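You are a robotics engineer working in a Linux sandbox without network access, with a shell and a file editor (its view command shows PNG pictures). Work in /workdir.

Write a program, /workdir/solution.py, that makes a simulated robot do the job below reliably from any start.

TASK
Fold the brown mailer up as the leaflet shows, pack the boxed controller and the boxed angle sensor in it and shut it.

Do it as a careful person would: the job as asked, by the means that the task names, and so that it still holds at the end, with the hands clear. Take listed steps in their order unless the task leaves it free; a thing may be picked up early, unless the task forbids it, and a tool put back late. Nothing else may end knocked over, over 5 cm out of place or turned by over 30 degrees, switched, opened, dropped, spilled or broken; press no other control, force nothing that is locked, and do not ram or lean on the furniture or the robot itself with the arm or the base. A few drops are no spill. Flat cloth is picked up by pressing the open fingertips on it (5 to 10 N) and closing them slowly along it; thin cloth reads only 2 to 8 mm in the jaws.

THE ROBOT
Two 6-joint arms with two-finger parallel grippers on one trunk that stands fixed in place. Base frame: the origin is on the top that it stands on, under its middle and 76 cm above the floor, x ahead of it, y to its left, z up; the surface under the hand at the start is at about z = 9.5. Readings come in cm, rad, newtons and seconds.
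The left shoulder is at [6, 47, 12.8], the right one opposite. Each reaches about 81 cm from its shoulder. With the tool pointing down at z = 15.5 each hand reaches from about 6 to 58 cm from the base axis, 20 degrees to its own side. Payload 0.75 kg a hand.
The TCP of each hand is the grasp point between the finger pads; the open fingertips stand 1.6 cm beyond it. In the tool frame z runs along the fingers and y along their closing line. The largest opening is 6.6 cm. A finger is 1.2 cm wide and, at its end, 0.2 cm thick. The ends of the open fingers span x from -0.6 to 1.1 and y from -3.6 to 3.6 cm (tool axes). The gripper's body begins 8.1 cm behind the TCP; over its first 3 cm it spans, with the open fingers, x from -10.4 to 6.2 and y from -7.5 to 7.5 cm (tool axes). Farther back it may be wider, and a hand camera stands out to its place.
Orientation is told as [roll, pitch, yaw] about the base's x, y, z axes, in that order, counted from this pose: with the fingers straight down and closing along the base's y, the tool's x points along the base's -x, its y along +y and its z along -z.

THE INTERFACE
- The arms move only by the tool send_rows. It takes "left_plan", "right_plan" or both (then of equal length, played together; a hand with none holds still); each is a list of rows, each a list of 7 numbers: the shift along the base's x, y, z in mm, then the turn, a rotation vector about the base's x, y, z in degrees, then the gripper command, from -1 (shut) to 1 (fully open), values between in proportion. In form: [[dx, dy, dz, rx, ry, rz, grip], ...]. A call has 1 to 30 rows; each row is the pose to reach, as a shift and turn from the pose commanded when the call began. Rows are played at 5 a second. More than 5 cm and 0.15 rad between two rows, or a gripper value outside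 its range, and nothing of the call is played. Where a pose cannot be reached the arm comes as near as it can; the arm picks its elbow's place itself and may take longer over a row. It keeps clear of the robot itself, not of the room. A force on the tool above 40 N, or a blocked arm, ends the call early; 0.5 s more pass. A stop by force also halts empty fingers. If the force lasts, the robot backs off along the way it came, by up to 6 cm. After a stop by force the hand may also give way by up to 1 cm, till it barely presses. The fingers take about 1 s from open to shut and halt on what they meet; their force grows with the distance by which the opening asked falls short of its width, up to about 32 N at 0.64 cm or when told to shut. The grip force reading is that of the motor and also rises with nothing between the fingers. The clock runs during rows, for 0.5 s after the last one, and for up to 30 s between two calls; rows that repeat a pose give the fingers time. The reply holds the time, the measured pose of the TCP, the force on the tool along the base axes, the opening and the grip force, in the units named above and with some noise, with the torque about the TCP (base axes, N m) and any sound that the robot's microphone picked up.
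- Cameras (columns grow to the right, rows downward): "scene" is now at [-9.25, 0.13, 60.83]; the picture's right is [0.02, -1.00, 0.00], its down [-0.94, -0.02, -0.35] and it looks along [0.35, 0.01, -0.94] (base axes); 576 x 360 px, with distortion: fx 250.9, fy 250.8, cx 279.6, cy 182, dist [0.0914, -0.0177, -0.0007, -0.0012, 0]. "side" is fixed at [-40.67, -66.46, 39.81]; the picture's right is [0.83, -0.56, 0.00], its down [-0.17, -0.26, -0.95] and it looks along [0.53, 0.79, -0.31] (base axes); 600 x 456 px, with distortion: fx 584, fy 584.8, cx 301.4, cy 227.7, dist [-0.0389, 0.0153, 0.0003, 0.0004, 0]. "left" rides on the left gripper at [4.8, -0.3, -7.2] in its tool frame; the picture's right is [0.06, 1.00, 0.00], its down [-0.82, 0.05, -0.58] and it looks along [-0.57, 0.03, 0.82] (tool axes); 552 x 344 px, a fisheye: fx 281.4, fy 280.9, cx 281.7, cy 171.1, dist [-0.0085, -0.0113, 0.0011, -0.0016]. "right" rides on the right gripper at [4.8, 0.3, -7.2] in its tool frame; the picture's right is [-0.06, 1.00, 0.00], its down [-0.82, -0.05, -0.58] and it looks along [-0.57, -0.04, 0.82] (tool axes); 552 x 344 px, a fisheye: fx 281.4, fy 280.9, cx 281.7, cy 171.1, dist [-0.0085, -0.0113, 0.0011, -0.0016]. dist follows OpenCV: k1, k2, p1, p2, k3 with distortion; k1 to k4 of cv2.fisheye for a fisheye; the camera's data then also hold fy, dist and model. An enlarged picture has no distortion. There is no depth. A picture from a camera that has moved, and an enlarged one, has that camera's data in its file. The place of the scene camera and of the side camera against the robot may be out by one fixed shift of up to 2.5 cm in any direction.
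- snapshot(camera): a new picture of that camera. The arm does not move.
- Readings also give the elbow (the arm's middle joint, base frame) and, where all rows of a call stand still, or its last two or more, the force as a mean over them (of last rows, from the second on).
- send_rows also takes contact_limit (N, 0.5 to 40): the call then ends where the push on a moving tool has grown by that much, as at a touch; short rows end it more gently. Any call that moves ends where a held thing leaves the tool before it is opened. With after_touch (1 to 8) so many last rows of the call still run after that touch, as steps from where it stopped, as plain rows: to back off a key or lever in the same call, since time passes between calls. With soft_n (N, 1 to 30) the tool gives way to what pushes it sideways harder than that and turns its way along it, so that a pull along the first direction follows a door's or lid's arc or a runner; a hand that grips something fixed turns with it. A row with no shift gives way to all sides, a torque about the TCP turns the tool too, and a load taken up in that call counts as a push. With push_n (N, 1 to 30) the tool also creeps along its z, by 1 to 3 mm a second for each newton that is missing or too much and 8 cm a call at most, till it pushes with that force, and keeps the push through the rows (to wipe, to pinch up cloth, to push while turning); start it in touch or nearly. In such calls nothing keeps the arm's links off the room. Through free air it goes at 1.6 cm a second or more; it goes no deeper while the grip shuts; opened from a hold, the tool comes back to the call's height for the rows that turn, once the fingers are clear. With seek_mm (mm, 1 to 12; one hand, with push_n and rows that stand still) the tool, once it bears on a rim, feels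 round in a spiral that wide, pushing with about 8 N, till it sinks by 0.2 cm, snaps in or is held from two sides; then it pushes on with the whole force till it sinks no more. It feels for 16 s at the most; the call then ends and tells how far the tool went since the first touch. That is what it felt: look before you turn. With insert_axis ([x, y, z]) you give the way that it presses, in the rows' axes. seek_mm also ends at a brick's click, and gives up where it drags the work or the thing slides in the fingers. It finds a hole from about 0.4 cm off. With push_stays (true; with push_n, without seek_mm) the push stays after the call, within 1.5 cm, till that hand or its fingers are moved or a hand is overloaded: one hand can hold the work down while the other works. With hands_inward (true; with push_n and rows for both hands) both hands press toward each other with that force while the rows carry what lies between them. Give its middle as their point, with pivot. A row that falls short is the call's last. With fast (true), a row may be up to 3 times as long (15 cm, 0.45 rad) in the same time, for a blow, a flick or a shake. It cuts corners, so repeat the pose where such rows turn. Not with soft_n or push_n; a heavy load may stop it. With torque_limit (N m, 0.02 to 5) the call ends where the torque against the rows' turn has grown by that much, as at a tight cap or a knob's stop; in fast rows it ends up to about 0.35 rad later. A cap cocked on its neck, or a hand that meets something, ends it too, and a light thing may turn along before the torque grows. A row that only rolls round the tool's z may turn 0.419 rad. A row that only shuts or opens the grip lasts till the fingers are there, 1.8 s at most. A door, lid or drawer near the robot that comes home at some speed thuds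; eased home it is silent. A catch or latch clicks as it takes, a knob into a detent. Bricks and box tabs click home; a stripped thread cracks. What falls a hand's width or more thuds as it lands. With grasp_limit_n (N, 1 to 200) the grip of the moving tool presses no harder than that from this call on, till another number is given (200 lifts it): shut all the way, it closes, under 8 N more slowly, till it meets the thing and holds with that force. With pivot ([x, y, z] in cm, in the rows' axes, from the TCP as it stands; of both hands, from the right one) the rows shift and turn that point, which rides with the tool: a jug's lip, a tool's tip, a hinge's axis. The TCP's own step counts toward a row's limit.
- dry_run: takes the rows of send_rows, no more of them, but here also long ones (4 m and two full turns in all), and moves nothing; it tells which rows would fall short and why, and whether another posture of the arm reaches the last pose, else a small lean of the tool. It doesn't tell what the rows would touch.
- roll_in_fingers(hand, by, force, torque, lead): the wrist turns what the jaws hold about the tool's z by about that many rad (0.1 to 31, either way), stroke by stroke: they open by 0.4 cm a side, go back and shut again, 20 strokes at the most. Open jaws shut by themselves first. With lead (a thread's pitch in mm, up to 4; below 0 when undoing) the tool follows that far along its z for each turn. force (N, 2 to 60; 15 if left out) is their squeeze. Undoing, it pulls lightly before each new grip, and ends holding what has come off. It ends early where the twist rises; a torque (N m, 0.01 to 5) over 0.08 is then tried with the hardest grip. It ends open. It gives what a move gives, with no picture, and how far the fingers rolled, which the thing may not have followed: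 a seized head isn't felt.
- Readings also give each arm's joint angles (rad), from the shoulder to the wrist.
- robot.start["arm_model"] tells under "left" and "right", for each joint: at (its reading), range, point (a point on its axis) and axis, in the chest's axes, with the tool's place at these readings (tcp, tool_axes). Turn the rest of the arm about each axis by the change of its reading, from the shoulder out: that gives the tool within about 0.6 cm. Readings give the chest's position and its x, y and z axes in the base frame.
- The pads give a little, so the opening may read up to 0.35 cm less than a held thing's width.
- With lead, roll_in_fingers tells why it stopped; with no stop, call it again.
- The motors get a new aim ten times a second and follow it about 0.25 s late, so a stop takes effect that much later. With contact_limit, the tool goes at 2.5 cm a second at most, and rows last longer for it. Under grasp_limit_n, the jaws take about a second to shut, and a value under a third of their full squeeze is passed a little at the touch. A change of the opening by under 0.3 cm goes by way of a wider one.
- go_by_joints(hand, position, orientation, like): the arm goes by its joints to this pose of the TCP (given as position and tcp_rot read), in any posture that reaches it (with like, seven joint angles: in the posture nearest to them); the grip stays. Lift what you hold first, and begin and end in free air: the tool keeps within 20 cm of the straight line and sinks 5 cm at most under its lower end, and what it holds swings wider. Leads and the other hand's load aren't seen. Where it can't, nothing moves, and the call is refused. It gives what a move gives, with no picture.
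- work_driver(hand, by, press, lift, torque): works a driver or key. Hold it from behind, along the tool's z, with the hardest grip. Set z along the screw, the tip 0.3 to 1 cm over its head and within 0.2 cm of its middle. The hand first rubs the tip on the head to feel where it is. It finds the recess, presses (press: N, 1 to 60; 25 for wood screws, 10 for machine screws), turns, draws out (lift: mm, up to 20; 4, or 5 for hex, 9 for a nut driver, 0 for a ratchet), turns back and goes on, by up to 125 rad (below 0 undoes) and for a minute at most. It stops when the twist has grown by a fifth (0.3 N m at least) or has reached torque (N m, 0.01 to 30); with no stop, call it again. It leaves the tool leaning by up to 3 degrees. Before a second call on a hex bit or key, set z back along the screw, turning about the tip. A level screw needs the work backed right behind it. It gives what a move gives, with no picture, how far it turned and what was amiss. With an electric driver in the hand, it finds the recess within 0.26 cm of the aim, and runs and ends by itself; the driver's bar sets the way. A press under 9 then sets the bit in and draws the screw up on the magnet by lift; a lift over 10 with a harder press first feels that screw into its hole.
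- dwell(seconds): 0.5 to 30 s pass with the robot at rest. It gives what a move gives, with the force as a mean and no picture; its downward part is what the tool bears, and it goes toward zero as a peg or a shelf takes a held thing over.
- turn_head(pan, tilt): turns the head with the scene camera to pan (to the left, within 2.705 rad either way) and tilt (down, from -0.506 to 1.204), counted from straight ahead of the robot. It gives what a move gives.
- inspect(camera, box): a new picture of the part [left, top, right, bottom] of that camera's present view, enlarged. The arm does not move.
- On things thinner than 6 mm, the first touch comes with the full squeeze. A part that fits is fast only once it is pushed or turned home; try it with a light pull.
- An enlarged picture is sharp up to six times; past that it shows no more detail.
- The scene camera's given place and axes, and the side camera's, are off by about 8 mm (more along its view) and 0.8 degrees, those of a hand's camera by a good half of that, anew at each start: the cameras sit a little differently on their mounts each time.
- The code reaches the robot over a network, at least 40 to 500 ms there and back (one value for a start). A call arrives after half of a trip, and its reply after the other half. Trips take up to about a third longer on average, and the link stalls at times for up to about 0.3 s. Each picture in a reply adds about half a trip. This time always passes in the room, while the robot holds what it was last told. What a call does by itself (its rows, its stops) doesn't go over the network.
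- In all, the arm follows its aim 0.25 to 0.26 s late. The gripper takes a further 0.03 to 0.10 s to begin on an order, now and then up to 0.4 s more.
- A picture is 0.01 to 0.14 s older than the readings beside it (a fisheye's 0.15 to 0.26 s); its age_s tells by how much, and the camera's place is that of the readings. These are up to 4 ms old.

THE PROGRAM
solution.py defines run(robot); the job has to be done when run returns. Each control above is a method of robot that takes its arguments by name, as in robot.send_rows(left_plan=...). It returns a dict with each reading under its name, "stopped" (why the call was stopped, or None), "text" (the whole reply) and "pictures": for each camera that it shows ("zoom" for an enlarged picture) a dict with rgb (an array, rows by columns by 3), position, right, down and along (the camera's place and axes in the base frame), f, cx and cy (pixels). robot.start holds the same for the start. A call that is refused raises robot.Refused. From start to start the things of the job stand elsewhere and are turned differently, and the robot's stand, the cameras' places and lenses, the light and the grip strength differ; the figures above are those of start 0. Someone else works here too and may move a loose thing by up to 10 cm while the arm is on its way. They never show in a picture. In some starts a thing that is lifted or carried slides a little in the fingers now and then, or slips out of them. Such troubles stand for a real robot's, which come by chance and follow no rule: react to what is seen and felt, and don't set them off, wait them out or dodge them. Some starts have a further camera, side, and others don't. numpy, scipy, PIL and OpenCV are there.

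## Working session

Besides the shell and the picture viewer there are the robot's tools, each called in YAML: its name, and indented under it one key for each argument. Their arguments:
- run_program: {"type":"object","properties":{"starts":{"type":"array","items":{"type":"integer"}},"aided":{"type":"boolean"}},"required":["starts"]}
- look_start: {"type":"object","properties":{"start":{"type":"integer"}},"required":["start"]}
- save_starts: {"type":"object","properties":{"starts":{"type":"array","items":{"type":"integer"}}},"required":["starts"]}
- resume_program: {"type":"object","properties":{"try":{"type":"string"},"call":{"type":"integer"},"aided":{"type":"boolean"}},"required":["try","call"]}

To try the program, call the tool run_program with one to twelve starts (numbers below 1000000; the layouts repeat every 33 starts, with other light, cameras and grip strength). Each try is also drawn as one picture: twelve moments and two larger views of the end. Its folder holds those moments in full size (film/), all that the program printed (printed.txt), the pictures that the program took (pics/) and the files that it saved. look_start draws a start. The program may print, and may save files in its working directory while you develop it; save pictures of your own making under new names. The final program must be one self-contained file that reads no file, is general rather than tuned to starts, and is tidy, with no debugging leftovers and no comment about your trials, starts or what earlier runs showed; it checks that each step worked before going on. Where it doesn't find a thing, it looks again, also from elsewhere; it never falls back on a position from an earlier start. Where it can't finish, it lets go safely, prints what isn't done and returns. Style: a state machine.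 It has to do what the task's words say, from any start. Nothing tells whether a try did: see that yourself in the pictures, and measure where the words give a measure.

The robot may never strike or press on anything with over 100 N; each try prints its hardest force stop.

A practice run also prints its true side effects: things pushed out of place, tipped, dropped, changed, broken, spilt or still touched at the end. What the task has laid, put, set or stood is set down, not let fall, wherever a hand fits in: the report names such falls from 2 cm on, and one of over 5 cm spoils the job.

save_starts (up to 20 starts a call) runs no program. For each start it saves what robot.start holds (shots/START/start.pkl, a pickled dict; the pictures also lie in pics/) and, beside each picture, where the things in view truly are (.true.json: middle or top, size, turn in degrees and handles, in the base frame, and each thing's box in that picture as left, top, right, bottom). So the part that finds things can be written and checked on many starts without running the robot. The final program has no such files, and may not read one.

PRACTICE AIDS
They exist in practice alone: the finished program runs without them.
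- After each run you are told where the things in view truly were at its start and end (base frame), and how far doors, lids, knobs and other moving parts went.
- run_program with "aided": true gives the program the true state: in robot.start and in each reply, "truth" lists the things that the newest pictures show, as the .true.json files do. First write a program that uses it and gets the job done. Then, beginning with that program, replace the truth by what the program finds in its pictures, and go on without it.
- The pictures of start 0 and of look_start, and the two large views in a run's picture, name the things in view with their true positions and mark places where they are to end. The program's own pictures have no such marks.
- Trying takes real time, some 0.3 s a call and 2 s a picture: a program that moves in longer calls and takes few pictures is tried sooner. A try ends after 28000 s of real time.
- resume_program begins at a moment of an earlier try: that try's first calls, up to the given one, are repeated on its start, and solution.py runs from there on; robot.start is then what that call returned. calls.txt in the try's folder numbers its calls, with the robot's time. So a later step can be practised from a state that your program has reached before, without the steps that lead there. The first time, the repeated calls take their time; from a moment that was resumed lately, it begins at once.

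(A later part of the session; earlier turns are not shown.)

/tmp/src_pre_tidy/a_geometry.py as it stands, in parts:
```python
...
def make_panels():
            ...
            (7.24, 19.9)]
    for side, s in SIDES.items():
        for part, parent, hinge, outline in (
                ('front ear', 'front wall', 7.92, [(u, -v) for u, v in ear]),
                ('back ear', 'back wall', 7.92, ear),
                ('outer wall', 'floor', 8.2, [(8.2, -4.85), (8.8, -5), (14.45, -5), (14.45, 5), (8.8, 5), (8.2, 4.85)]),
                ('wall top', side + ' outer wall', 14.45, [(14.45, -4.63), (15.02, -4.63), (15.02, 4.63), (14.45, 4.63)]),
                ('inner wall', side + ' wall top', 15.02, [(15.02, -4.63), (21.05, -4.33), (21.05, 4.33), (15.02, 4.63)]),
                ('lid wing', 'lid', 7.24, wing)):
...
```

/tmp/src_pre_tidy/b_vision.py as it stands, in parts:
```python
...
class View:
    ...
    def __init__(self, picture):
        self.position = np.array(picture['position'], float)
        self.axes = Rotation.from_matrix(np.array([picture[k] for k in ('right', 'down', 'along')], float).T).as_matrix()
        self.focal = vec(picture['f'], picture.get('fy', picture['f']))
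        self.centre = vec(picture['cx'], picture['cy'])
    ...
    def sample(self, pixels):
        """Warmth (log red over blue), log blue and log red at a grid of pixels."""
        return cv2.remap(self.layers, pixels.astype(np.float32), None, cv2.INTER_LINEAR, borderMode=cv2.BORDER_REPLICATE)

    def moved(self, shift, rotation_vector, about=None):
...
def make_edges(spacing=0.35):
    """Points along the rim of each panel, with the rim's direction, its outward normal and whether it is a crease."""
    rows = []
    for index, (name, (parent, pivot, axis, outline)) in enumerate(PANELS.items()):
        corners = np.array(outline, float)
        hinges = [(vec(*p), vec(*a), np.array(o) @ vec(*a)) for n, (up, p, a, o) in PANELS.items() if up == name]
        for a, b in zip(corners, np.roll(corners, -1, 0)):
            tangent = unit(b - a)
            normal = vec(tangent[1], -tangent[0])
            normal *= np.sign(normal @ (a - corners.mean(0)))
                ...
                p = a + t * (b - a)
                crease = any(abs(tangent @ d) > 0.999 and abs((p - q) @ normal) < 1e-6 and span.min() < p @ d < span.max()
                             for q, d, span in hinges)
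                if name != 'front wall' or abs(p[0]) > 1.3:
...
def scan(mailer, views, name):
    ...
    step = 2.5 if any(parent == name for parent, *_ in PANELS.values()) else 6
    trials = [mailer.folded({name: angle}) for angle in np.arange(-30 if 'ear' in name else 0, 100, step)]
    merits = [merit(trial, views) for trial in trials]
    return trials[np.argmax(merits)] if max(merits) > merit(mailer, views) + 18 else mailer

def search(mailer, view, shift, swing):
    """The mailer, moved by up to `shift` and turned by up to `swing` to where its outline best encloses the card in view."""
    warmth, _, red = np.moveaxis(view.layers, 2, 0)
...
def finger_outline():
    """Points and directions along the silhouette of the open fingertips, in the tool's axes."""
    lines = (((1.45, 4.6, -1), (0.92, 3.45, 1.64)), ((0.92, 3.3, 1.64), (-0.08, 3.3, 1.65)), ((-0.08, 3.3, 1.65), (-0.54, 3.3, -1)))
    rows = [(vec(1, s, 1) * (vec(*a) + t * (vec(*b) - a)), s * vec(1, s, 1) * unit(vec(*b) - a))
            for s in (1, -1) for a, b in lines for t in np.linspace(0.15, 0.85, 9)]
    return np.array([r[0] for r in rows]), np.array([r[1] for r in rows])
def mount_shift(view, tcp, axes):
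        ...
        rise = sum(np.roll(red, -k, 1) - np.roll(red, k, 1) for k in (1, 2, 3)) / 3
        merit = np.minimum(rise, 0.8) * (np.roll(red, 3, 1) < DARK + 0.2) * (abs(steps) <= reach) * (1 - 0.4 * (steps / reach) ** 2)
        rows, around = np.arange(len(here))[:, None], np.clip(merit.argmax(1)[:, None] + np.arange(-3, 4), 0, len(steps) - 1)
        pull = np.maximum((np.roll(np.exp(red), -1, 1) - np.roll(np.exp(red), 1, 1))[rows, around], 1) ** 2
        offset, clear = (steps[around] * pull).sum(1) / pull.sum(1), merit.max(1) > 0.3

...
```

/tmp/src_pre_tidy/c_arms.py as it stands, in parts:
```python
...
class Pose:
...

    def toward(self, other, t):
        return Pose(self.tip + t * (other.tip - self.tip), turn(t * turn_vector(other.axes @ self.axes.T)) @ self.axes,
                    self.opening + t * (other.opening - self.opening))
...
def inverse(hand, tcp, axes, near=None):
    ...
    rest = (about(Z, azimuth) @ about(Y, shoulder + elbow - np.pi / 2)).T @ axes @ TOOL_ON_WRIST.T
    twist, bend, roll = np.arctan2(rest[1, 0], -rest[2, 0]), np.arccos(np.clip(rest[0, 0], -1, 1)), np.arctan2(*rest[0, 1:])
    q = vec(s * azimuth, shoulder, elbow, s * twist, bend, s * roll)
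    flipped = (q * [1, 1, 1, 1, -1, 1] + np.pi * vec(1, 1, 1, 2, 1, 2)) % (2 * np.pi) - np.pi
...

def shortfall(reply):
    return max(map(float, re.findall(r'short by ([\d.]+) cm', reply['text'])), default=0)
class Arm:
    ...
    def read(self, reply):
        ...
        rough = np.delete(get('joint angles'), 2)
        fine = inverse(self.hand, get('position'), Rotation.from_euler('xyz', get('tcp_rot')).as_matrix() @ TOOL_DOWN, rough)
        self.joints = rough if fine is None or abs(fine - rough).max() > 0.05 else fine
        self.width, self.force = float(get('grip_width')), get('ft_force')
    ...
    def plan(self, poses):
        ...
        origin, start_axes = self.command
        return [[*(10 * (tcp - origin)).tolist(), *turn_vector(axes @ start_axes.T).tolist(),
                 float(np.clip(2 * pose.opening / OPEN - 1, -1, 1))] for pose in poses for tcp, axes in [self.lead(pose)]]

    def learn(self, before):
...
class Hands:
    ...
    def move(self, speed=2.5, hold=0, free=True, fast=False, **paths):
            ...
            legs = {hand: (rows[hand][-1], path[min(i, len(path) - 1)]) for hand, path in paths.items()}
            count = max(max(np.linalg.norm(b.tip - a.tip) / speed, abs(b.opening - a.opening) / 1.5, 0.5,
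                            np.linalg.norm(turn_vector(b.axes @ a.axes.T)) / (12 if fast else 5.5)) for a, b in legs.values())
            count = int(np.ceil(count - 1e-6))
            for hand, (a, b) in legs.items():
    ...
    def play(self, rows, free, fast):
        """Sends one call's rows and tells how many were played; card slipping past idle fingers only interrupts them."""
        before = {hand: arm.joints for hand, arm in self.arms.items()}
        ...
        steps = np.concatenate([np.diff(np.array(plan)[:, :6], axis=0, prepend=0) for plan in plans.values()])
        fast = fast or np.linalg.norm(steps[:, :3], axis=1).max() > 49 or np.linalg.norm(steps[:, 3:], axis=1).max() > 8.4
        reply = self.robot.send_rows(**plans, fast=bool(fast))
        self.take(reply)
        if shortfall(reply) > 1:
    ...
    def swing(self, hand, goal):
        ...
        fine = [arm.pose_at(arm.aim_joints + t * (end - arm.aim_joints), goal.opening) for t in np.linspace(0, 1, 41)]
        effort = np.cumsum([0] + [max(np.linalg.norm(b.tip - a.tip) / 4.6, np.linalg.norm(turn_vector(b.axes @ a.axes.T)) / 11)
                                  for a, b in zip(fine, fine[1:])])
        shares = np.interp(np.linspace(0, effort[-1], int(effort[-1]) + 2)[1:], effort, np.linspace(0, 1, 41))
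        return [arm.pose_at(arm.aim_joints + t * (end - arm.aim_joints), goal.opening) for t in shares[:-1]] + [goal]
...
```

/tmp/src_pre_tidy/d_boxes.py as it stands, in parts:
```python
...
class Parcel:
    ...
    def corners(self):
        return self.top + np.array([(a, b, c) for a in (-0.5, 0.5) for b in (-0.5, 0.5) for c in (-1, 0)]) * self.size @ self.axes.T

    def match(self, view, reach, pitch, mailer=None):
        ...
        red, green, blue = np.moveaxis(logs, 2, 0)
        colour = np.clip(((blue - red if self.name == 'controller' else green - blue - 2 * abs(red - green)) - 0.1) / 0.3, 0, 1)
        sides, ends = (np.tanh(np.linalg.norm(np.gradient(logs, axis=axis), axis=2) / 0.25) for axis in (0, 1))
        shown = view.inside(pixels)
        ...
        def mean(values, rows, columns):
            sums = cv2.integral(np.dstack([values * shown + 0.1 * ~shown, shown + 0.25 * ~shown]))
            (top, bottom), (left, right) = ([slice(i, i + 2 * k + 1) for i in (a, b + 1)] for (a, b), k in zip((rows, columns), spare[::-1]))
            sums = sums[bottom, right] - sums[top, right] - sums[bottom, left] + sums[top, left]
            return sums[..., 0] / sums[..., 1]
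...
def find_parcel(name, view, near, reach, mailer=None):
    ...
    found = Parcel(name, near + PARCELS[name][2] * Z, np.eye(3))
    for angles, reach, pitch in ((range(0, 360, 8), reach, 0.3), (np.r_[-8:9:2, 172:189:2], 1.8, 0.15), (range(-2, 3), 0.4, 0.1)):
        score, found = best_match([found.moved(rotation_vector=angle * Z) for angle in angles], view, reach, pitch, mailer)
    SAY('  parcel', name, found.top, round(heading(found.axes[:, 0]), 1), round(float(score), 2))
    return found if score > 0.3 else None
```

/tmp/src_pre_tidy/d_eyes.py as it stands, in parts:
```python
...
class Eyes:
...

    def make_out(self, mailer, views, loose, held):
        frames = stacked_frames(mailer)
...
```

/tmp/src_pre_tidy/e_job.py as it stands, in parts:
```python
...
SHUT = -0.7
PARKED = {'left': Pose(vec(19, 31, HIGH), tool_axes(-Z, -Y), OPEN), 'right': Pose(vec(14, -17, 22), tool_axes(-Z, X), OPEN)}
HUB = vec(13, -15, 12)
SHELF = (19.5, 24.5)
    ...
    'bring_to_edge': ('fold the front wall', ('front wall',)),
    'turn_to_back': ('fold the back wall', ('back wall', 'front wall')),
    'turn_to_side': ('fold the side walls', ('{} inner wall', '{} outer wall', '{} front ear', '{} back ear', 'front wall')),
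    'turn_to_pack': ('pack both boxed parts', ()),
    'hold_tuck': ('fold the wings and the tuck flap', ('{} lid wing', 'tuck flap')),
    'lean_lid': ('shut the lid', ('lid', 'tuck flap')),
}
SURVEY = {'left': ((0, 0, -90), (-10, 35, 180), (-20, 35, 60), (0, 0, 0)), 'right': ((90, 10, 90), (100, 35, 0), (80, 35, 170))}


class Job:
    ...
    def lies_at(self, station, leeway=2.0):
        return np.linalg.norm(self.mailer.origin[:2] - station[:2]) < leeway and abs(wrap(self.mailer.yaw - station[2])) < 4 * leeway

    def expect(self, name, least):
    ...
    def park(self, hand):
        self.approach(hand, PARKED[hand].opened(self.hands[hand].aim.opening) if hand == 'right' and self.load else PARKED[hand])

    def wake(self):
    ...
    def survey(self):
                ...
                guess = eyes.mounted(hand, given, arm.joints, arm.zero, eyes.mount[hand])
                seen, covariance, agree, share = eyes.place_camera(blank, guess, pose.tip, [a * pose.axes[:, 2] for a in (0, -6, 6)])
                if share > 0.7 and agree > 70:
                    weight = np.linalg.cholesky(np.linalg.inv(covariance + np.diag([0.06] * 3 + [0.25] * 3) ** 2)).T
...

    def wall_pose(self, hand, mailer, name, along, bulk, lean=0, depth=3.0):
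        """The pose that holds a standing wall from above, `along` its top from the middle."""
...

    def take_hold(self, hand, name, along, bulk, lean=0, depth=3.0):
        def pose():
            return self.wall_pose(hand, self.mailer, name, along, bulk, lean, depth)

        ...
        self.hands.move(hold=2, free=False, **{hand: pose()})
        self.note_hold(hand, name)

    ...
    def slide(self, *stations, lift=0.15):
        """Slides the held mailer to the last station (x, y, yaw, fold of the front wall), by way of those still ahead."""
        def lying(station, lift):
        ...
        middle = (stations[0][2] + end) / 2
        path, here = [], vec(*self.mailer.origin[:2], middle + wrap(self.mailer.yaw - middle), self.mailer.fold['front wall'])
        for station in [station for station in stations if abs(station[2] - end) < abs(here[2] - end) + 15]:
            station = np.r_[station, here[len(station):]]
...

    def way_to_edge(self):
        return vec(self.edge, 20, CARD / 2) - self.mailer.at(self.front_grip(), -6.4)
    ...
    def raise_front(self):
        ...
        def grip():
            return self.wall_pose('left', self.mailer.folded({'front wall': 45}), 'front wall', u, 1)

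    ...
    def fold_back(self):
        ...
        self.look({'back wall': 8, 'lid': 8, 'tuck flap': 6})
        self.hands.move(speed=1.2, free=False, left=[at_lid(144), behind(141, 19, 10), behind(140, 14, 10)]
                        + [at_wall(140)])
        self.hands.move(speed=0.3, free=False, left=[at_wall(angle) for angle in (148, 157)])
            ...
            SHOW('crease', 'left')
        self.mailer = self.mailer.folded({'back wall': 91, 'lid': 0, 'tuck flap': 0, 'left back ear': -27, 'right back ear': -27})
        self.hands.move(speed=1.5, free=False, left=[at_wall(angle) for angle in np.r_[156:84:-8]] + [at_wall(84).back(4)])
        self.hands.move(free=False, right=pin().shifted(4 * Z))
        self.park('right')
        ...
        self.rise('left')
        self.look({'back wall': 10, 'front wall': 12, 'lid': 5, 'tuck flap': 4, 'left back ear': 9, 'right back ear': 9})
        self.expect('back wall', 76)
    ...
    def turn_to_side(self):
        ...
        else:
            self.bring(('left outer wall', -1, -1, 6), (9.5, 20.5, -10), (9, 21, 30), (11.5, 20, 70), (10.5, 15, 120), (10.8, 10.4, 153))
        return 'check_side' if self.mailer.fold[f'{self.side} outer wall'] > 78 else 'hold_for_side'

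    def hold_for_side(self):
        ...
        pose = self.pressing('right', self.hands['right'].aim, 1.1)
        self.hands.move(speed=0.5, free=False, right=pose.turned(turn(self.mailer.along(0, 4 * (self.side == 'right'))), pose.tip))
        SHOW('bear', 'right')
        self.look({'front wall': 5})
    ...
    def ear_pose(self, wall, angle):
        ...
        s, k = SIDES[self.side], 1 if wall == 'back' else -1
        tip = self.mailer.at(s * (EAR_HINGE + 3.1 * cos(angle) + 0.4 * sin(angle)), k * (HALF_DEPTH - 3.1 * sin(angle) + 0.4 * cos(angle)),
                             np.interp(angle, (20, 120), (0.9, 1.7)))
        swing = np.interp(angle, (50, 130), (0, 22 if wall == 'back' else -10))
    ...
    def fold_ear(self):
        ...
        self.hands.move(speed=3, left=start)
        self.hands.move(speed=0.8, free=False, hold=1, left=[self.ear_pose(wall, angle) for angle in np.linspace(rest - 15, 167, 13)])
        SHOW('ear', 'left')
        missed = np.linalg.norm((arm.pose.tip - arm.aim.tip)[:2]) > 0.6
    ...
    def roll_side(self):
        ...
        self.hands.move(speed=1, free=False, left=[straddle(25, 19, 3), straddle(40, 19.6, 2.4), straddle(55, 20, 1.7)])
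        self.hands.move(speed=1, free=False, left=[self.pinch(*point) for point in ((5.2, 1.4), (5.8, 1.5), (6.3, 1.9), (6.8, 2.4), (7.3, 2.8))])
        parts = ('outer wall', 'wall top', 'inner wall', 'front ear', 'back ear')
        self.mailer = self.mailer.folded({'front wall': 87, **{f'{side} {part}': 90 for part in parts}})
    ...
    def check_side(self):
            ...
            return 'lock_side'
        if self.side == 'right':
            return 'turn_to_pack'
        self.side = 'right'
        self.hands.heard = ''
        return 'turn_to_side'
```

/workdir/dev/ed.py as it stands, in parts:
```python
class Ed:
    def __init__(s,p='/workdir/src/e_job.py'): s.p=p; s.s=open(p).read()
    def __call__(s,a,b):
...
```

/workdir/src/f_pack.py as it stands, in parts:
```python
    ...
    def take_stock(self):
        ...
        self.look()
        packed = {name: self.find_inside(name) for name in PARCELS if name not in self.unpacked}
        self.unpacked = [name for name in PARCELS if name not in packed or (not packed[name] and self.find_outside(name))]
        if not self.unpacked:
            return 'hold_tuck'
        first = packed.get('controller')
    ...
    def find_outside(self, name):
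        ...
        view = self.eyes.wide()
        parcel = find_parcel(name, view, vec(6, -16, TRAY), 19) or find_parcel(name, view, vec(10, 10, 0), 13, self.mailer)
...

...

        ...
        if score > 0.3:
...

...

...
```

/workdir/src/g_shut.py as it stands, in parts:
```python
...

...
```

```bash
cd /workdir && cat dev/ed.py && cat > /tmp/tidy.py <<'E'
import sys,re; sys.path.insert(0,'dev')
from ed import Ed
def doc(path, table):
    s=open(path).read()
    for sig,text in table.items():
        m=list(re.finditer(r'^( *)def %s\(.*\):\n'%re.escape(sig),s,re.M))
        assert len(m)==1,(path,sig,len(m))
        m=m[0]; s=s[:m.end()]+m[1]+'    """'+text+'"""\n'+s[m.end():]
    open(path,'w').write(s)

e=Ed('src/a_geometry.py')
e("""    for side, s in SIDES.items():
        for part, parent""","""    outer = [(8.2, -4.85), (8.8, -5), (14.45, -5), (14.45, 5), (8.8, 5), (8.2, 4.85)]
    top = [(14.45, -4.63), (15.02, -4.63), (15.02, 4.63), (14.45, 4.63)]
    inner = [(15.02, -4.63), (21.05, -4.33), (21.05, 4.33), (15.02, 4.63)]
    for side, s in SIDES.items():
        for part, parent""")
e("8.2, [(8.2, -4.85), (8.8, -5), (14.45, -5), (14.45, 5), (8.8, 5), (8.2, 4.85)]),","8.2, outer),")
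e("14.45, [(14.45, -4.63), (15.02, -4.63), (15.02, 4.63), (14.45, 4.63)]),","14.45, top),")
e("15.02, [(15.02, -4.63), (21.05, -4.33), (21.05, 4.33), (15.02, 4.63)]),","15.02, inner),")
doc('src/a_geometry.py',{'on':'Where a point of a panel, given by its place on the flat blank, now is.'})

e=Ed('src/b_vision.py')
e("""        self.axes = Rotation.from_matrix(np.array([picture[k] for k in ('right', 'down', 'along')], float).T).as_matrix()
""","""        axes = np.array([picture[k] for k in ('right', 'down', 'along')], float).T
        self.axes = Rotation.from_matrix(axes).as_matrix()
""")
e("return cv2.remap(self.layers, pixels.astype(np.float32), None, cv2.INTER_LINEAR, borderMode=cv2.BORDER_REPLICATE)",
  "return cv2.remap(self.layers, pixels.astype(np.float32), None, cv2.INTER_LINEAR,\n                         borderMode=cv2.BORDER_REPLICATE)")
e("for n, (up, p, a, o) in PANELS.items() if up == name]","for up, p, a, o in PANELS.values() if up == name]")
e("""                crease = any(abs(tangent @ d) > 0.999 and abs((p - q) @ normal) < 1e-6 and span.min() < p @ d < span.max()
                             for q, d, span in hinges)""","""                crease = any(abs(tangent @ d) > 0.999 and abs((p - q) @ normal) < 1e-6
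                             and span.min() < p @ d < span.max() for q, d, span in hinges)""")
e("The mailer, moved by up to `shift` and turned by up to `swing` to where its outline best encloses the card in view.",
  "The mailer, moved by up to `shift` and turned by up to `swing` so that it best covers the card in view.")
e("(0.92, 3.45, 1.64)), ((0.92, 3.3, 1.64), (-0.08, 3.3, 1.65)), ((-0.08, 3.3, 1.65), (-0.54, 3.3, -1)))",
  "(0.92, 3.45, 1.64)),\n             ((0.92, 3.3, 1.64), (-0.08, 3.3, 1.65)),\n             ((-0.08, 3.3, 1.65), (-0.54, 3.3, -1)))")
e("""        merit = np.minimum(rise, 0.8) * (np.roll(red, 3, 1) < DARK + 0.2) * (abs(steps) <= reach) * (1 - 0.4 * (steps / reach) ** 2)
        rows, around = np.arange(len(here))[:, None], np.clip(merit.argmax(1)[:, None] + np.arange(-3, 4), 0, len(steps) - 1)
""","""        nearness = (abs(steps) <= reach) * (1 - 0.4 * (steps / reach) ** 2)
        score = np.minimum(rise, 0.8) * (np.roll(red, 3, 1) < DARK + 0.2) * nearness
        rows = np.arange(len(here))[:, None]
        around = np.clip(score.argmax(1)[:, None] + np.arange(-3, 4), 0, len(steps) - 1)
""")
e("pull.sum(1), merit.max(1) > 0.3","pull.sum(1), score.max(1) > 0.3")
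e("""    trials = [mailer.folded({name: angle}) for angle in np.arange(-30 if 'ear' in name else 0, 100, step)]
    merits = [merit(trial, views) for trial in trials]
    return trials[np.argmax(merits)]""","""    guesses = [mailer.folded({name: angle}) for angle in np.arange(-30 if 'ear' in name else 0, 100, step)]
    merits = [merit(guess, views) for guess in guesses]
    return guesses[np.argmax(merits)]""")

e=Ed('src/c_arms.py')
e("""    twist, bend, roll = np.arctan2(rest[1, 0], -rest[2, 0]), np.arccos(np.clip(rest[0, 0], -1, 1)), np.arctan2(*rest[0, 1:])
""","""    twist, roll = np.arctan2(rest[1, 0], -rest[2, 0]), np.arctan2(*rest[0, 1:])
    bend = np.arccos(np.clip(rest[0, 0], -1, 1))
""")
e("""        fine = inverse(self.hand, get('position'), Rotation.from_euler('xyz', get('tcp_rot')).as_matrix() @ TOOL_DOWN, rough)
""","""        axes = Rotation.from_euler('xyz', get('tcp_rot')).as_matrix() @ TOOL_DOWN
        fine = inverse(self.hand, get('position'), axes, rough)
""")
e("""        return [[*(10 * (tcp - origin)).tolist(), *turn_vector(axes @ start_axes.T).tolist(),
                 float(np.clip(2 * pose.opening / OPEN - 1, -1, 1))] for pose in poses for tcp, axes in [self.lead(pose)]]
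""","""        rows = []
        for pose in poses:
            tcp, axes = self.lead(pose)
            grip = np.clip(2 * pose.opening / OPEN - 1, -1, 1)
            rows.append(np.r_[10 * (tcp - origin), turn_vector(axes @ start_axes.T), grip].tolist())
        return rows
""")
e("""    def toward(self, other, t):
        return Pose(""","""    def steps_to(self, other, shift, angle):
        \"\"\"How many steps of at most this shift and this angle lead to another pose.\"\"\"
        return max(np.linalg.norm(other.tip - self.tip) / shift,
                   np.linalg.norm(turn_vector(other.axes @ self.axes.T)) / angle)

    def toward(self, other, t):
        return Pose(""")
e("""            count = max(max(np.linalg.norm(b.tip - a.tip) / speed, abs(b.opening - a.opening) / 1.5, 0.5,
                            np.linalg.norm(turn_vector(b.axes @ a.axes.T)) / (12 if fast else 5.5)) for a, b in legs.values())
""","""            count = max(max(a.steps_to(b, speed, 12 if fast else 5.5), abs(b.opening - a.opening) / 1.5, 0.5)
                        for a, b in legs.values())
""")
e("""        effort = np.cumsum([0] + [max(np.linalg.norm(b.tip - a.tip) / 4.6, np.linalg.norm(turn_vector(b.axes @ a.axes.T)) / 11)
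                                  for a, b in zip(fine, fine[1:])])
""","""        effort = np.cumsum([0] + [a.steps_to(b, 4.6, 11) for a, b in zip(fine, fine[1:])])
""")
e("Sends one call's rows and tells how many were played; card slipping past idle fingers only interrupts them.","Sends one call's rows and tells how many were played; card slipping past idle fingers only halts them.")
e("""        fast = fast or np.linalg.norm(steps[:, :3], axis=1).max() > 49 or np.linalg.norm(steps[:, 3:], axis=1).max() > 8.4
        reply = self.robot.send_rows(**plans, fast=bool(fast))
""","""        shift, angle = np.linalg.norm(steps.reshape(-1, 2, 3), axis=2).max(0)
        reply = self.robot.send_rows(**plans, fast=bool(fast or shift > 49 or angle > 8.4))
""")
doc('src/c_arms.py',{'shortfall':'By how much a reply says that a row fell short.','anchor':'Starts leading afresh from where the arm stands, given the pose that it was last told.'})

e=Ed('src/d_boxes.py')
e("""        return self.top + np.array([(a, b, c) for a in (-0.5, 0.5) for b in (-0.5, 0.5) for c in (-1, 0)]) * self.size @ self.axes.T
""","""        cube = np.array([(a, b, c) for a in (-0.5, 0.5) for b in (-0.5, 0.5) for c in (-1, 0)])
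        return self.top + cube * self.size @ self.axes.T
""")
e("""        colour = np.clip(((blue - red if self.name == 'controller' else green - blue - 2 * abs(red - green)) - 0.1) / 0.3, 0, 1)
""","""        blueness, yellowness = blue - red, green - blue - 2 * abs(red - green)
        colour = np.clip(((blueness if self.name == 'controller' else yellowness) - 0.1) / 0.3, 0, 1)
""")
e("""            (top, bottom), (left, right) = ([slice(i, i + 2 * k + 1) for i in (a, b + 1)] for (a, b), k in zip((rows, columns), spare[::-1]))
""","""            top, bottom = (slice(i, i + 2 * spare[1] + 1) for i in (rows[0], rows[1] + 1))
            left, right = (slice(i, i + 2 * spare[0] + 1) for i in (columns[0], columns[1] + 1))
""")
e("""    for angles, reach, pitch in ((range(0, 360, 8), reach, 0.3), (np.r_[-8:9:2, 172:189:2], 1.8, 0.15), (range(-2, 3), 0.4, 0.1)):
        score, found = best_match([found.moved(rotation_vector=angle * Z) for angle in angles], view, reach, pitch, mailer)
""","""    passes = (range(0, 360, 8), reach, 0.3), (np.r_[-8:9:2, 172:189:2], 1.8, 0.15), (range(-2, 3), 0.4, 0.1)
    for angles, reach, pitch in passes:
        turned = [found.moved(rotation_vector=angle * Z) for angle in angles]
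        score, found = best_match(turned, view, reach, pitch, mailer)
""")

e=Ed('src/d_eyes.py')
s=open('src/d_eyes.py').read(); open('src/d_eyes.py','w').write(s.replace('trial','guess'))
doc('src/d_eyes.py',{'mounted':"A hand camera's view, put where the joint zeros and the camera's mount say that it truly is.",'make_out':'Adds an enlarged view from the head and fits the mailer; gives the share of edges that agree, and the fit.'})

e=Ed('src/e_job.py')
e("PARKED = {'left': Pose(vec(19, 31, HIGH), tool_axes(-Z, -Y), OPEN), 'right'","PARKED = {'left': Pose(vec(19, 31, HIGH), tool_axes(-Z, -Y), OPEN),\n          'right'")
e("('fold the side walls', ('{} inner wall'","('fold the side walls',\n                     ('{} inner wall'")
e("(0, 0, 0)), 'right': ((90, 10, 90)","(0, 0, 0)),\n          'right': ((90, 10, 90)")
e("""        return np.linalg.norm(self.mailer.origin[:2] - station[:2]) < leeway and abs(wrap(self.mailer.yaw - station[2])) < 4 * leeway
""","""        distance, angle = np.linalg.norm(self.mailer.origin[:2] - station[:2]), abs(wrap(self.mailer.yaw - station[2]))
        return distance < leeway and angle < 4 * leeway
""")
e("""        self.approach(hand, PARKED[hand].opened(self.hands[hand].aim.opening) if hand == 'right' and self.load else PARKED[hand])
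""","""        opening = self.hands[hand].aim.opening if hand == 'right' and self.load else OPEN
        self.approach(hand, PARKED[hand].opened(opening))
""")
e("""                seen, covariance, agree, share = eyes.place_camera(blank, guess, pose.tip, [a * pose.axes[:, 2] for a in (0, -6, 6)])
""","""                rolls = [angle * pose.axes[:, 2] for angle in (0, -6, 6)]
                seen, covariance, agree, share = eyes.place_camera(blank, guess, pose.tip, rolls)
""")
e("Slides the held mailer to the last station (x, y, yaw, fold of the front wall), by way of those still ahead.","Slides the held mailer to the last station (x, y, yaw, front wall's fold), by way of those still ahead.")
e("""        path, here = [], vec(*self.mailer.origin[:2], middle + wrap(self.mailer.yaw - middle), self.mailer.fold['front wall'])
""","""        here = vec(*self.mailer.origin[:2], middle + wrap(self.mailer.yaw - middle), self.mailer.fold['front wall'])
        path = []
""")
e("""        self.mailer = self.mailer.folded({'back wall': 91, 'lid': 0, 'tuck flap': 0, 'left back ear': -27, 'right back ear': -27})
        self.hands.move(speed=1.5, free=False, left=[at_wall(angle) for angle in np.r_[156:84:-8]] + [at_wall(84).back(4)])
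""","""        ears = ('left back ear', 'right back ear')
        self.mailer = self.mailer.folded({'back wall': 91, 'lid': 0, 'tuck flap': 0, **dict.fromkeys(ears, -27)})
        easing = [at_wall(angle) for angle in np.r_[156:84:-8]]
        self.hands.move(speed=1.5, free=False, left=easing + [at_wall(84).back(4)])
""")
e("'tuck flap': 4, 'left back ear': 9, 'right back ear': 9})","'tuck flap': 4, **dict.fromkeys(ears, 9)})")
e("""left=[at_lid(144), behind(141, 19, 10), behind(140, 14, 10)]
                        + [at_wall(140)])""","""left=[at_lid(144), behind(141, 19, 10), behind(140, 14, 10), at_wall(140)])""")
e("""            self.bring(('left outer wall', -1, -1, 6), (9.5, 20.5, -10), (9, 21, 30)""","""            self.bring(('left outer wall', -1, -1, 6),
                       (9.5, 20.5, -10), (9, 21, 30)""")
e("""        self.hands.move(speed=0.5, free=False, right=pose.turned(turn(self.mailer.along(0, 4 * (self.side == 'right'))), pose.tip))
""","""        if self.side == 'right':
            pose = pose.turned(turn(self.mailer.along(0, 4)), pose.tip)
        self.hands.move(speed=0.5, free=False, right=pose)
""")
e("0.4 * sin(angle)), k * (HALF_DEPTH","0.4 * sin(angle)),\n                             k * (HALF_DEPTH")
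e("""        self.hands.move(speed=0.8, free=False, hold=1, left=[self.ear_pose(wall, angle) for angle in np.linspace(rest - 15, 167, 13)])
""","""        folding = [self.ear_pose(wall, angle) for angle in np.linspace(rest - 15, 167, 13)]
        self.hands.move(speed=0.8, free=False, hold=1, left=folding)
""")
e("""        self.hands.move(speed=1, free=False, left=[self.pinch(*point) for point in ((5.2, 1.4), (5.8, 1.5), (6.3, 1.9), (6.8, 2.4), (7.3, 2.8))])
""","""        closing = ((5.2, 1.4), (5.8, 1.5), (6.3, 1.9), (6.8, 2.4), (7.3, 2.8))
        self.hands.move(speed=1, free=False, left=[self.pinch(*point) for point in closing])
""")
e("def wall_pose(self, hand, mailer,","def wall_pose(self, mailer,")
e("self.wall_pose(hand, self.mailer,","self.wall_pose(self.mailer,")
e("self.wall_pose('left', self.mailer.folded","self.wall_pose(self.mailer.folded")
doc('src/e_job.py',{
 'lies_at':'Whether the mailer lies at a station (x, y, yaw).',
 'expect':'Checks that a crease is folded at least that far.',
 'recover':'Clears both hands, looks anew and goes back to the last checkpoint.',
 'give_up':'Tells what is not done, lets go of the mailer and puts a held parcel back.',
 'wake':'Draws both hands back, out of the way of the head camera.',
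 'take_hold':'Grips a standing wall from above.',
 'note_hold':'Checks that a hand has card between its fingers, and notes where it holds it.',
 'carry':'Leads the holding hand so that the mailer goes through these placings.',
 'let_go':'Stops bearing down, opens the holding hand and lifts it clear.',
 'way_to_edge':"The shift that puts the blank's front wall over the table's edge, within the left hand's reach.",
 'turn_to_back':'Turns the mailer so that its lid lies toward the robot.',
 'turn_to_side':'Turns the side that is to be folded toward the left hand.',
 'check_side':'Sees that the side wall stands and that its tab has clicked, and goes on to the next side.'})

e=Ed('src/f_pack.py')
e("""        self.unpacked = [name for name in PARCELS if name not in packed or (not packed[name] and self.find_outside(name))]
""","""        self.unpacked = [name for name in PARCELS
                         if name not in packed or (not packed[name] and self.find_outside(name))]
""")
e("""        parcel = find_parcel(name, view, vec(6, -16, TRAY), 19) or find_parcel(name, view, vec(10, 10, 0), 13, self.mailer)
""","""        parcel = (find_parcel(name, view, vec(6, -16, TRAY), 19)
                  or find_parcel(name, view, vec(10, 10, 0), 13, self.mailer))
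""")
e("""        return min(shelf + 2 - rim[:, 0].max(), np.linalg.norm(rim, axis=1).min() - 3.8,
                   np.linalg.norm(rim - SHOULDER['right'][:2], axis=1).min() - 6.5, 40 * (JOINT_HIGH[5]""","""        return min(shelf + 2 - rim[:, 0].max(),
                   np.linalg.norm(rim, axis=1).min() - 3.8,
                   np.linalg.norm(rim - SHOULDER['right'][:2], axis=1).min() - 6.5,
                   40 * (JOINT_HIGH[5]""")
e("""        score, found = best_match([found.moved(depth * Z).moved(rotation_vector=tilt * Y) for depth in (-0.8, -0.4, 0, 0.4)
                                   for tilt in range(-24, 25, 6)], view, (2, 0.1), 0.1)
""","""        seatings = [found.moved(depth * Z).moved(rotation_vector=tilt * Y)
                    for depth in (-0.8, -0.4, 0, 0.4) for tilt in range(-24, 25, 6)]
        score, found = best_match(seatings, view, (2, 0.1), 0.1)
""")
e("""        return Pose(self.mailer.at(u, v, w), tool_axes(slant(self.mailer.yaw + 90, lean), self.mailer.along(0, -1)), opening)
""","""        axes = tool_axes(slant(self.mailer.yaw + 90, lean), self.mailer.along(0, -1))
        return Pose(self.mailer.at(u, v, w), axes, opening)
""")
e("""        self.hands.move(speed=0.8, free=False, hold=1, right=[pose.shifted(height * Z) for height in (5, 1, 0.5, 0, -0.5)])
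""","""        lowering = [pose.shifted(height * Z) for height in (5, 1, 0.5, 0, -0.5)]
        self.hands.move(speed=0.8, free=False, hold=1, right=lowering)
""")
e("""        self.hands.move(speed=1.5, free=False, right=[free.shifted(2 * Z), self.within_reach('right', free.shifted(8.5 * Z))])
""","""        clear = self.within_reach('right', free.shifted(8.5 * Z))
        self.hands.move(speed=1.5, free=False, right=[free.shifted(2 * Z), clear])
""")
doc('src/f_pack.py',{
 'turn_to_pack':'Brings the open mailer to where the right hand can reach into it.',
 'find_inside':'A parcel as the head sees it on the floor of the mailer, or None.',
 'pick':'Finds the next parcel, grips it and lifts it.',
 'place':'Carries the held parcel to its berth in the mailer and sets it down.'})

e=Ed('src/g_shut.py')
e("self.wall_pose('left', self.mailer,","self.wall_pose(self.mailer,")
e("""        self.slide(*([(11, 18, 10), (7.5, 18, -50)] if self.side == 'right' else [(10, 18, -30), (13, 18, 108)]), lift=0.4)
""","""        stations = [(11, 18, 10), (7.5, 18, -50)] if self.side == 'right' else [(10, 18, -30), (13, 18, 108)]
        self.slide(*stations, lift=0.4)
""")
e("""        self.hands.move(speed=0.7, free=False, right=[self.wing_pose(-2.3, 1.0, 0.4), wide] + [sweeping(angle) for angle in (115, 95, 70)]
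                        + [sweeping(70).back(5)])
""","""        easing = [self.wing_pose(-2.3, 1.0, 0.4), wide] + [sweeping(angle) for angle in (115, 95, 70)]
        self.hands.move(speed=0.7, free=False, right=easing + [sweeping(70).back(5)])
""")
e("""        self.carry([pressed.folded({'tuck flap': angle}) for angle in np.r_[self.mailer.fold['tuck flap']:96:4, 96:51:-4]])
""","""        angles = np.r_[self.mailer.fold['tuck flap']:96:4, 96:51:-4]
        self.carry([pressed.folded({'tuck flap': angle}) for angle in angles])
""")
e("""        return Pose(front + opening / 2 * line, tool_axes(self.mailer.along(0, sin(tilt), -cos(tilt)), self.mailer.along(-1, 0)), opening)
""","""        axes = tool_axes(self.mailer.along(0, sin(tilt), -cos(tilt)), self.mailer.along(-1, 0))
        return Pose(front + opening / 2 * line, axes, opening)
""")
e("""        normal = mailer.frames()['lid'][0][:, 2]
        span = (mailer.on('lid', 0, LID_HINGE, -0.1) - front) @ normal / (mailer.along(0, cos(tilt), sin(tilt)) @ normal)
""","""        normal, line = mailer.frames()['lid'][0][:, 2], mailer.along(0, cos(tilt), sin(tilt))
        span = (mailer.on('lid', 0, LID_HINGE, -0.1) - front) @ normal / (line @ normal)
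""")
e("The left hand leans the lid over and leads the tuck in behind the front wall; the right one backs the mailer.","The left hand leans the lid over and leads the tuck in behind the front wall, while the right backs it.")
e("""        self.hands.move(speed=0.3, free=False, left=[self.bearing(*step).shifted(lag) for step in ((77, 5.3, 6), (81, 5.5, 2))])
""","""        steps = ((77, 5.3, 6), (81, 5.5, 2))
        self.hands.move(speed=0.3, free=False, left=[self.bearing(*step).shifted(lag) for step in steps])
""")
doc('src/g_shut.py',{
 'hold_tuck':'The left hand takes the mailer by the tuck flap, at the top of the upright lid.',
 'choose_wing':'Goes on with a wing that is not folded yet, or else with the tuck flap.',
 'fold_tuck':'Brings the mailer to where it is to be shut, and creases the tuck flap by turning the hand that holds it.'})
doc('src/z_run.py',{'run':'Steps through the states of the job until it is done or given up.'})
E
python3 /tmp/tidy.py && python3 dev/build.py final OUT=/tmp/final.py && python3 -m py_compile /tmp/final.py && awk 'length>120{print FNR": "$0}' /tmp/final.py; grep -n "wall_pose(" /tmp/final.py; sed -n '/^HIGH = /,/^class Job/p' /tmp/final.py
```

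```text
class Ed:
    def __init__(s,p='/workdir/src/e_job.py'): s.p=p; s.s=open(p).read()
    def __call__(s,a,b):
        assert s.s.count(a)==1,(s.s.count(a),a); s.s=s.s.replace(a,b); open(s.p,'w').write(s.s)
    def between(s,a,b,new):
        assert s.s.count(a)==1,(s.s.count(a),a); i=s.s.index(a); j=s.s.index(b,i+1) if b else len(s.s); s.s=s.s[:i]+new+s.s[j:]; open(s.p,'w').write(s.s)
1327:         self.hands.move(speed=1.2, free=False, left=[at_lid(144), behind(141, 19, 10), behind(140, 14, 10), at_wall(140)])
1129:    def wall_pose(self, mailer, name, along, bulk, lean=0, depth=3.0):
1144:            return self.wall_pose(self.mailer, name, along, bulk, lean, depth)
1265:            return self.wall_pose(self.mailer.folded({'front wall': 45}), 'front wall', u, 1)
1766:        grip = self.wall_pose(self.mailer, 'tuck flap', 0, -1)
HIGH = 24.0
SHUT = -0.7
PARKED = {'left': Pose(vec(19, 31, HIGH), tool_axes(-Z, -Y), OPEN),
          'right': Pose(vec(14, -17, 22), tool_axes(-Z, X), OPEN)}
HUB = vec(13, -15, 12)
SHELF = (19.5, 24.5)
PACKING = (13, 11.8, 20)
SHUTTING = (14, 14.5, 168)
LOOKOUT = Pose(vec(14, -3, 12), tool_axes(slant(90, 20), Y), OPEN)
FINGER_RIM = np.array([(x, y, -6.5) for x in (-2.3, 2.3) for y in (-5.9, 5.9)])
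HAND_RIM = np.array([(-11.3, 2.3, -12), (-11.3, -2.3, -12), (5.8, 0, -9.7), (0, 7.5, -10), (0, -7.5, -10)])
BERTHS = {'controller': 1.2, 'angle sensor': -3.0}
CHECKPOINTS = {
    'wake': ('find the mailer', ()),
    'survey': ('find the mailer', ()),
    'bring_to_edge': ('fold the front wall', ('front wall',)),
    'turn_to_back': ('fold the back wall', ('back wall', 'front wall')),
    'turn_to_side': ('fold the side walls',
                     ('{} inner wall', '{} outer wall', '{} front ear', '{} back ear', 'front wall')),
    'turn_to_pack': ('pack both boxed parts', ()),
    'hold_tuck': ('fold the wings and the tuck flap', ('{} lid wing', 'tuck flap')),
    'lean_lid': ('shut the lid', ('lid', 'tuck flap')),
}
SURVEY = {'left': ((0, 0, -90), (-10, 35, 180), (-20, 35, 60), (0, 0, 0)),
          'right': ((90, 10, 90), (100, 35, 0), (80, 35, 170))}


class Job:
```

```bash
cd /workdir && python3 - <<'E'
import sys; sys.path.insert(0,'dev')
from ed import Ed
e=Ed('src/e_job.py')
e("""        self.hands.move(speed=1.2, free=False, left=[at_lid(144), behind(141, 19, 10), behind(140, 14, 10), at_wall(140)])
""","""        sliding = [at_lid(144), behind(141, 19, 10), behind(140, 14, 10), at_wall(140)]
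        self.hands.move(speed=1.2, free=False, left=sliding)
""")
e("HIGH = 24.0\n","HIGH = 24.0  # a fingertip this high clears the upright lid\n")
e("SHUT = -0.7\n","SHUT = -0.7  # the opening that gives the full squeeze\n")
e("HUB = vec(13, -15, 12)\n","HUB = vec(13, -15, 12)  # open space in which the right hand can turn\n")
e("SHELF = (19.5, 24.5)\n","SHELF = (19.5, 24.5)  # the x at which the shelf begins, and the x that the hand's body stays short of\n")
e("PACKING = (13, 11.8, 20)\n","PACKING = (13, 11.8, 20)  # x, y and yaw of the mailer while it is packed\n")
e("SHUTTING = (14, 14.5, 168)\n","SHUTTING = (14, 14.5, 168)  # and while it is shut\n")
e("BERTHS = {'controller': 1.2, 'angle sensor': -3.0}\n","BERTHS = {'controller': 1.2, 'angle sensor': -3.0}  # the u at which each parcel is set down\n\n# The states from which the job can be taken up again: what is done from there, and the folds that may be in doubt.\n")
e("}\nSURVEY = {","}\n\n# The views of the blank that each hand takes: heading and tilt of the fingers, and heading of the hand's bulk.\nSURVEY = {")
e('''    """The states of the job. Each is a method that does one step, checks it and gives the name of the next state."""
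''','''    """The states of the job. Each is a method that does one step, checks it and gives the name of the next state.

    wake, survey
    bring_to_edge, raise_front, crease_front, turn_to_back, fold_back
    for each side: turn_to_side, hold_for_side, fold_ear, raise_side, straighten_back, roll_side, lock_side, check_side
    turn_to_pack, and for each parcel: take_stock, (make_room,) pick, place
    hold_tuck, choose_wing and fold_wing for each wing, fold_tuck, lean_lid, press_lid
    after a failed step: recover, or give_up
    """
''')
E
python3 dev/build.py final OUT=/tmp/final.py && python3 -m py_compile /tmp/final.py && awk 'length>120{print FNR": "$0}' /tmp/final.py; python3 dev/build.py
```

```text
(no output)
```

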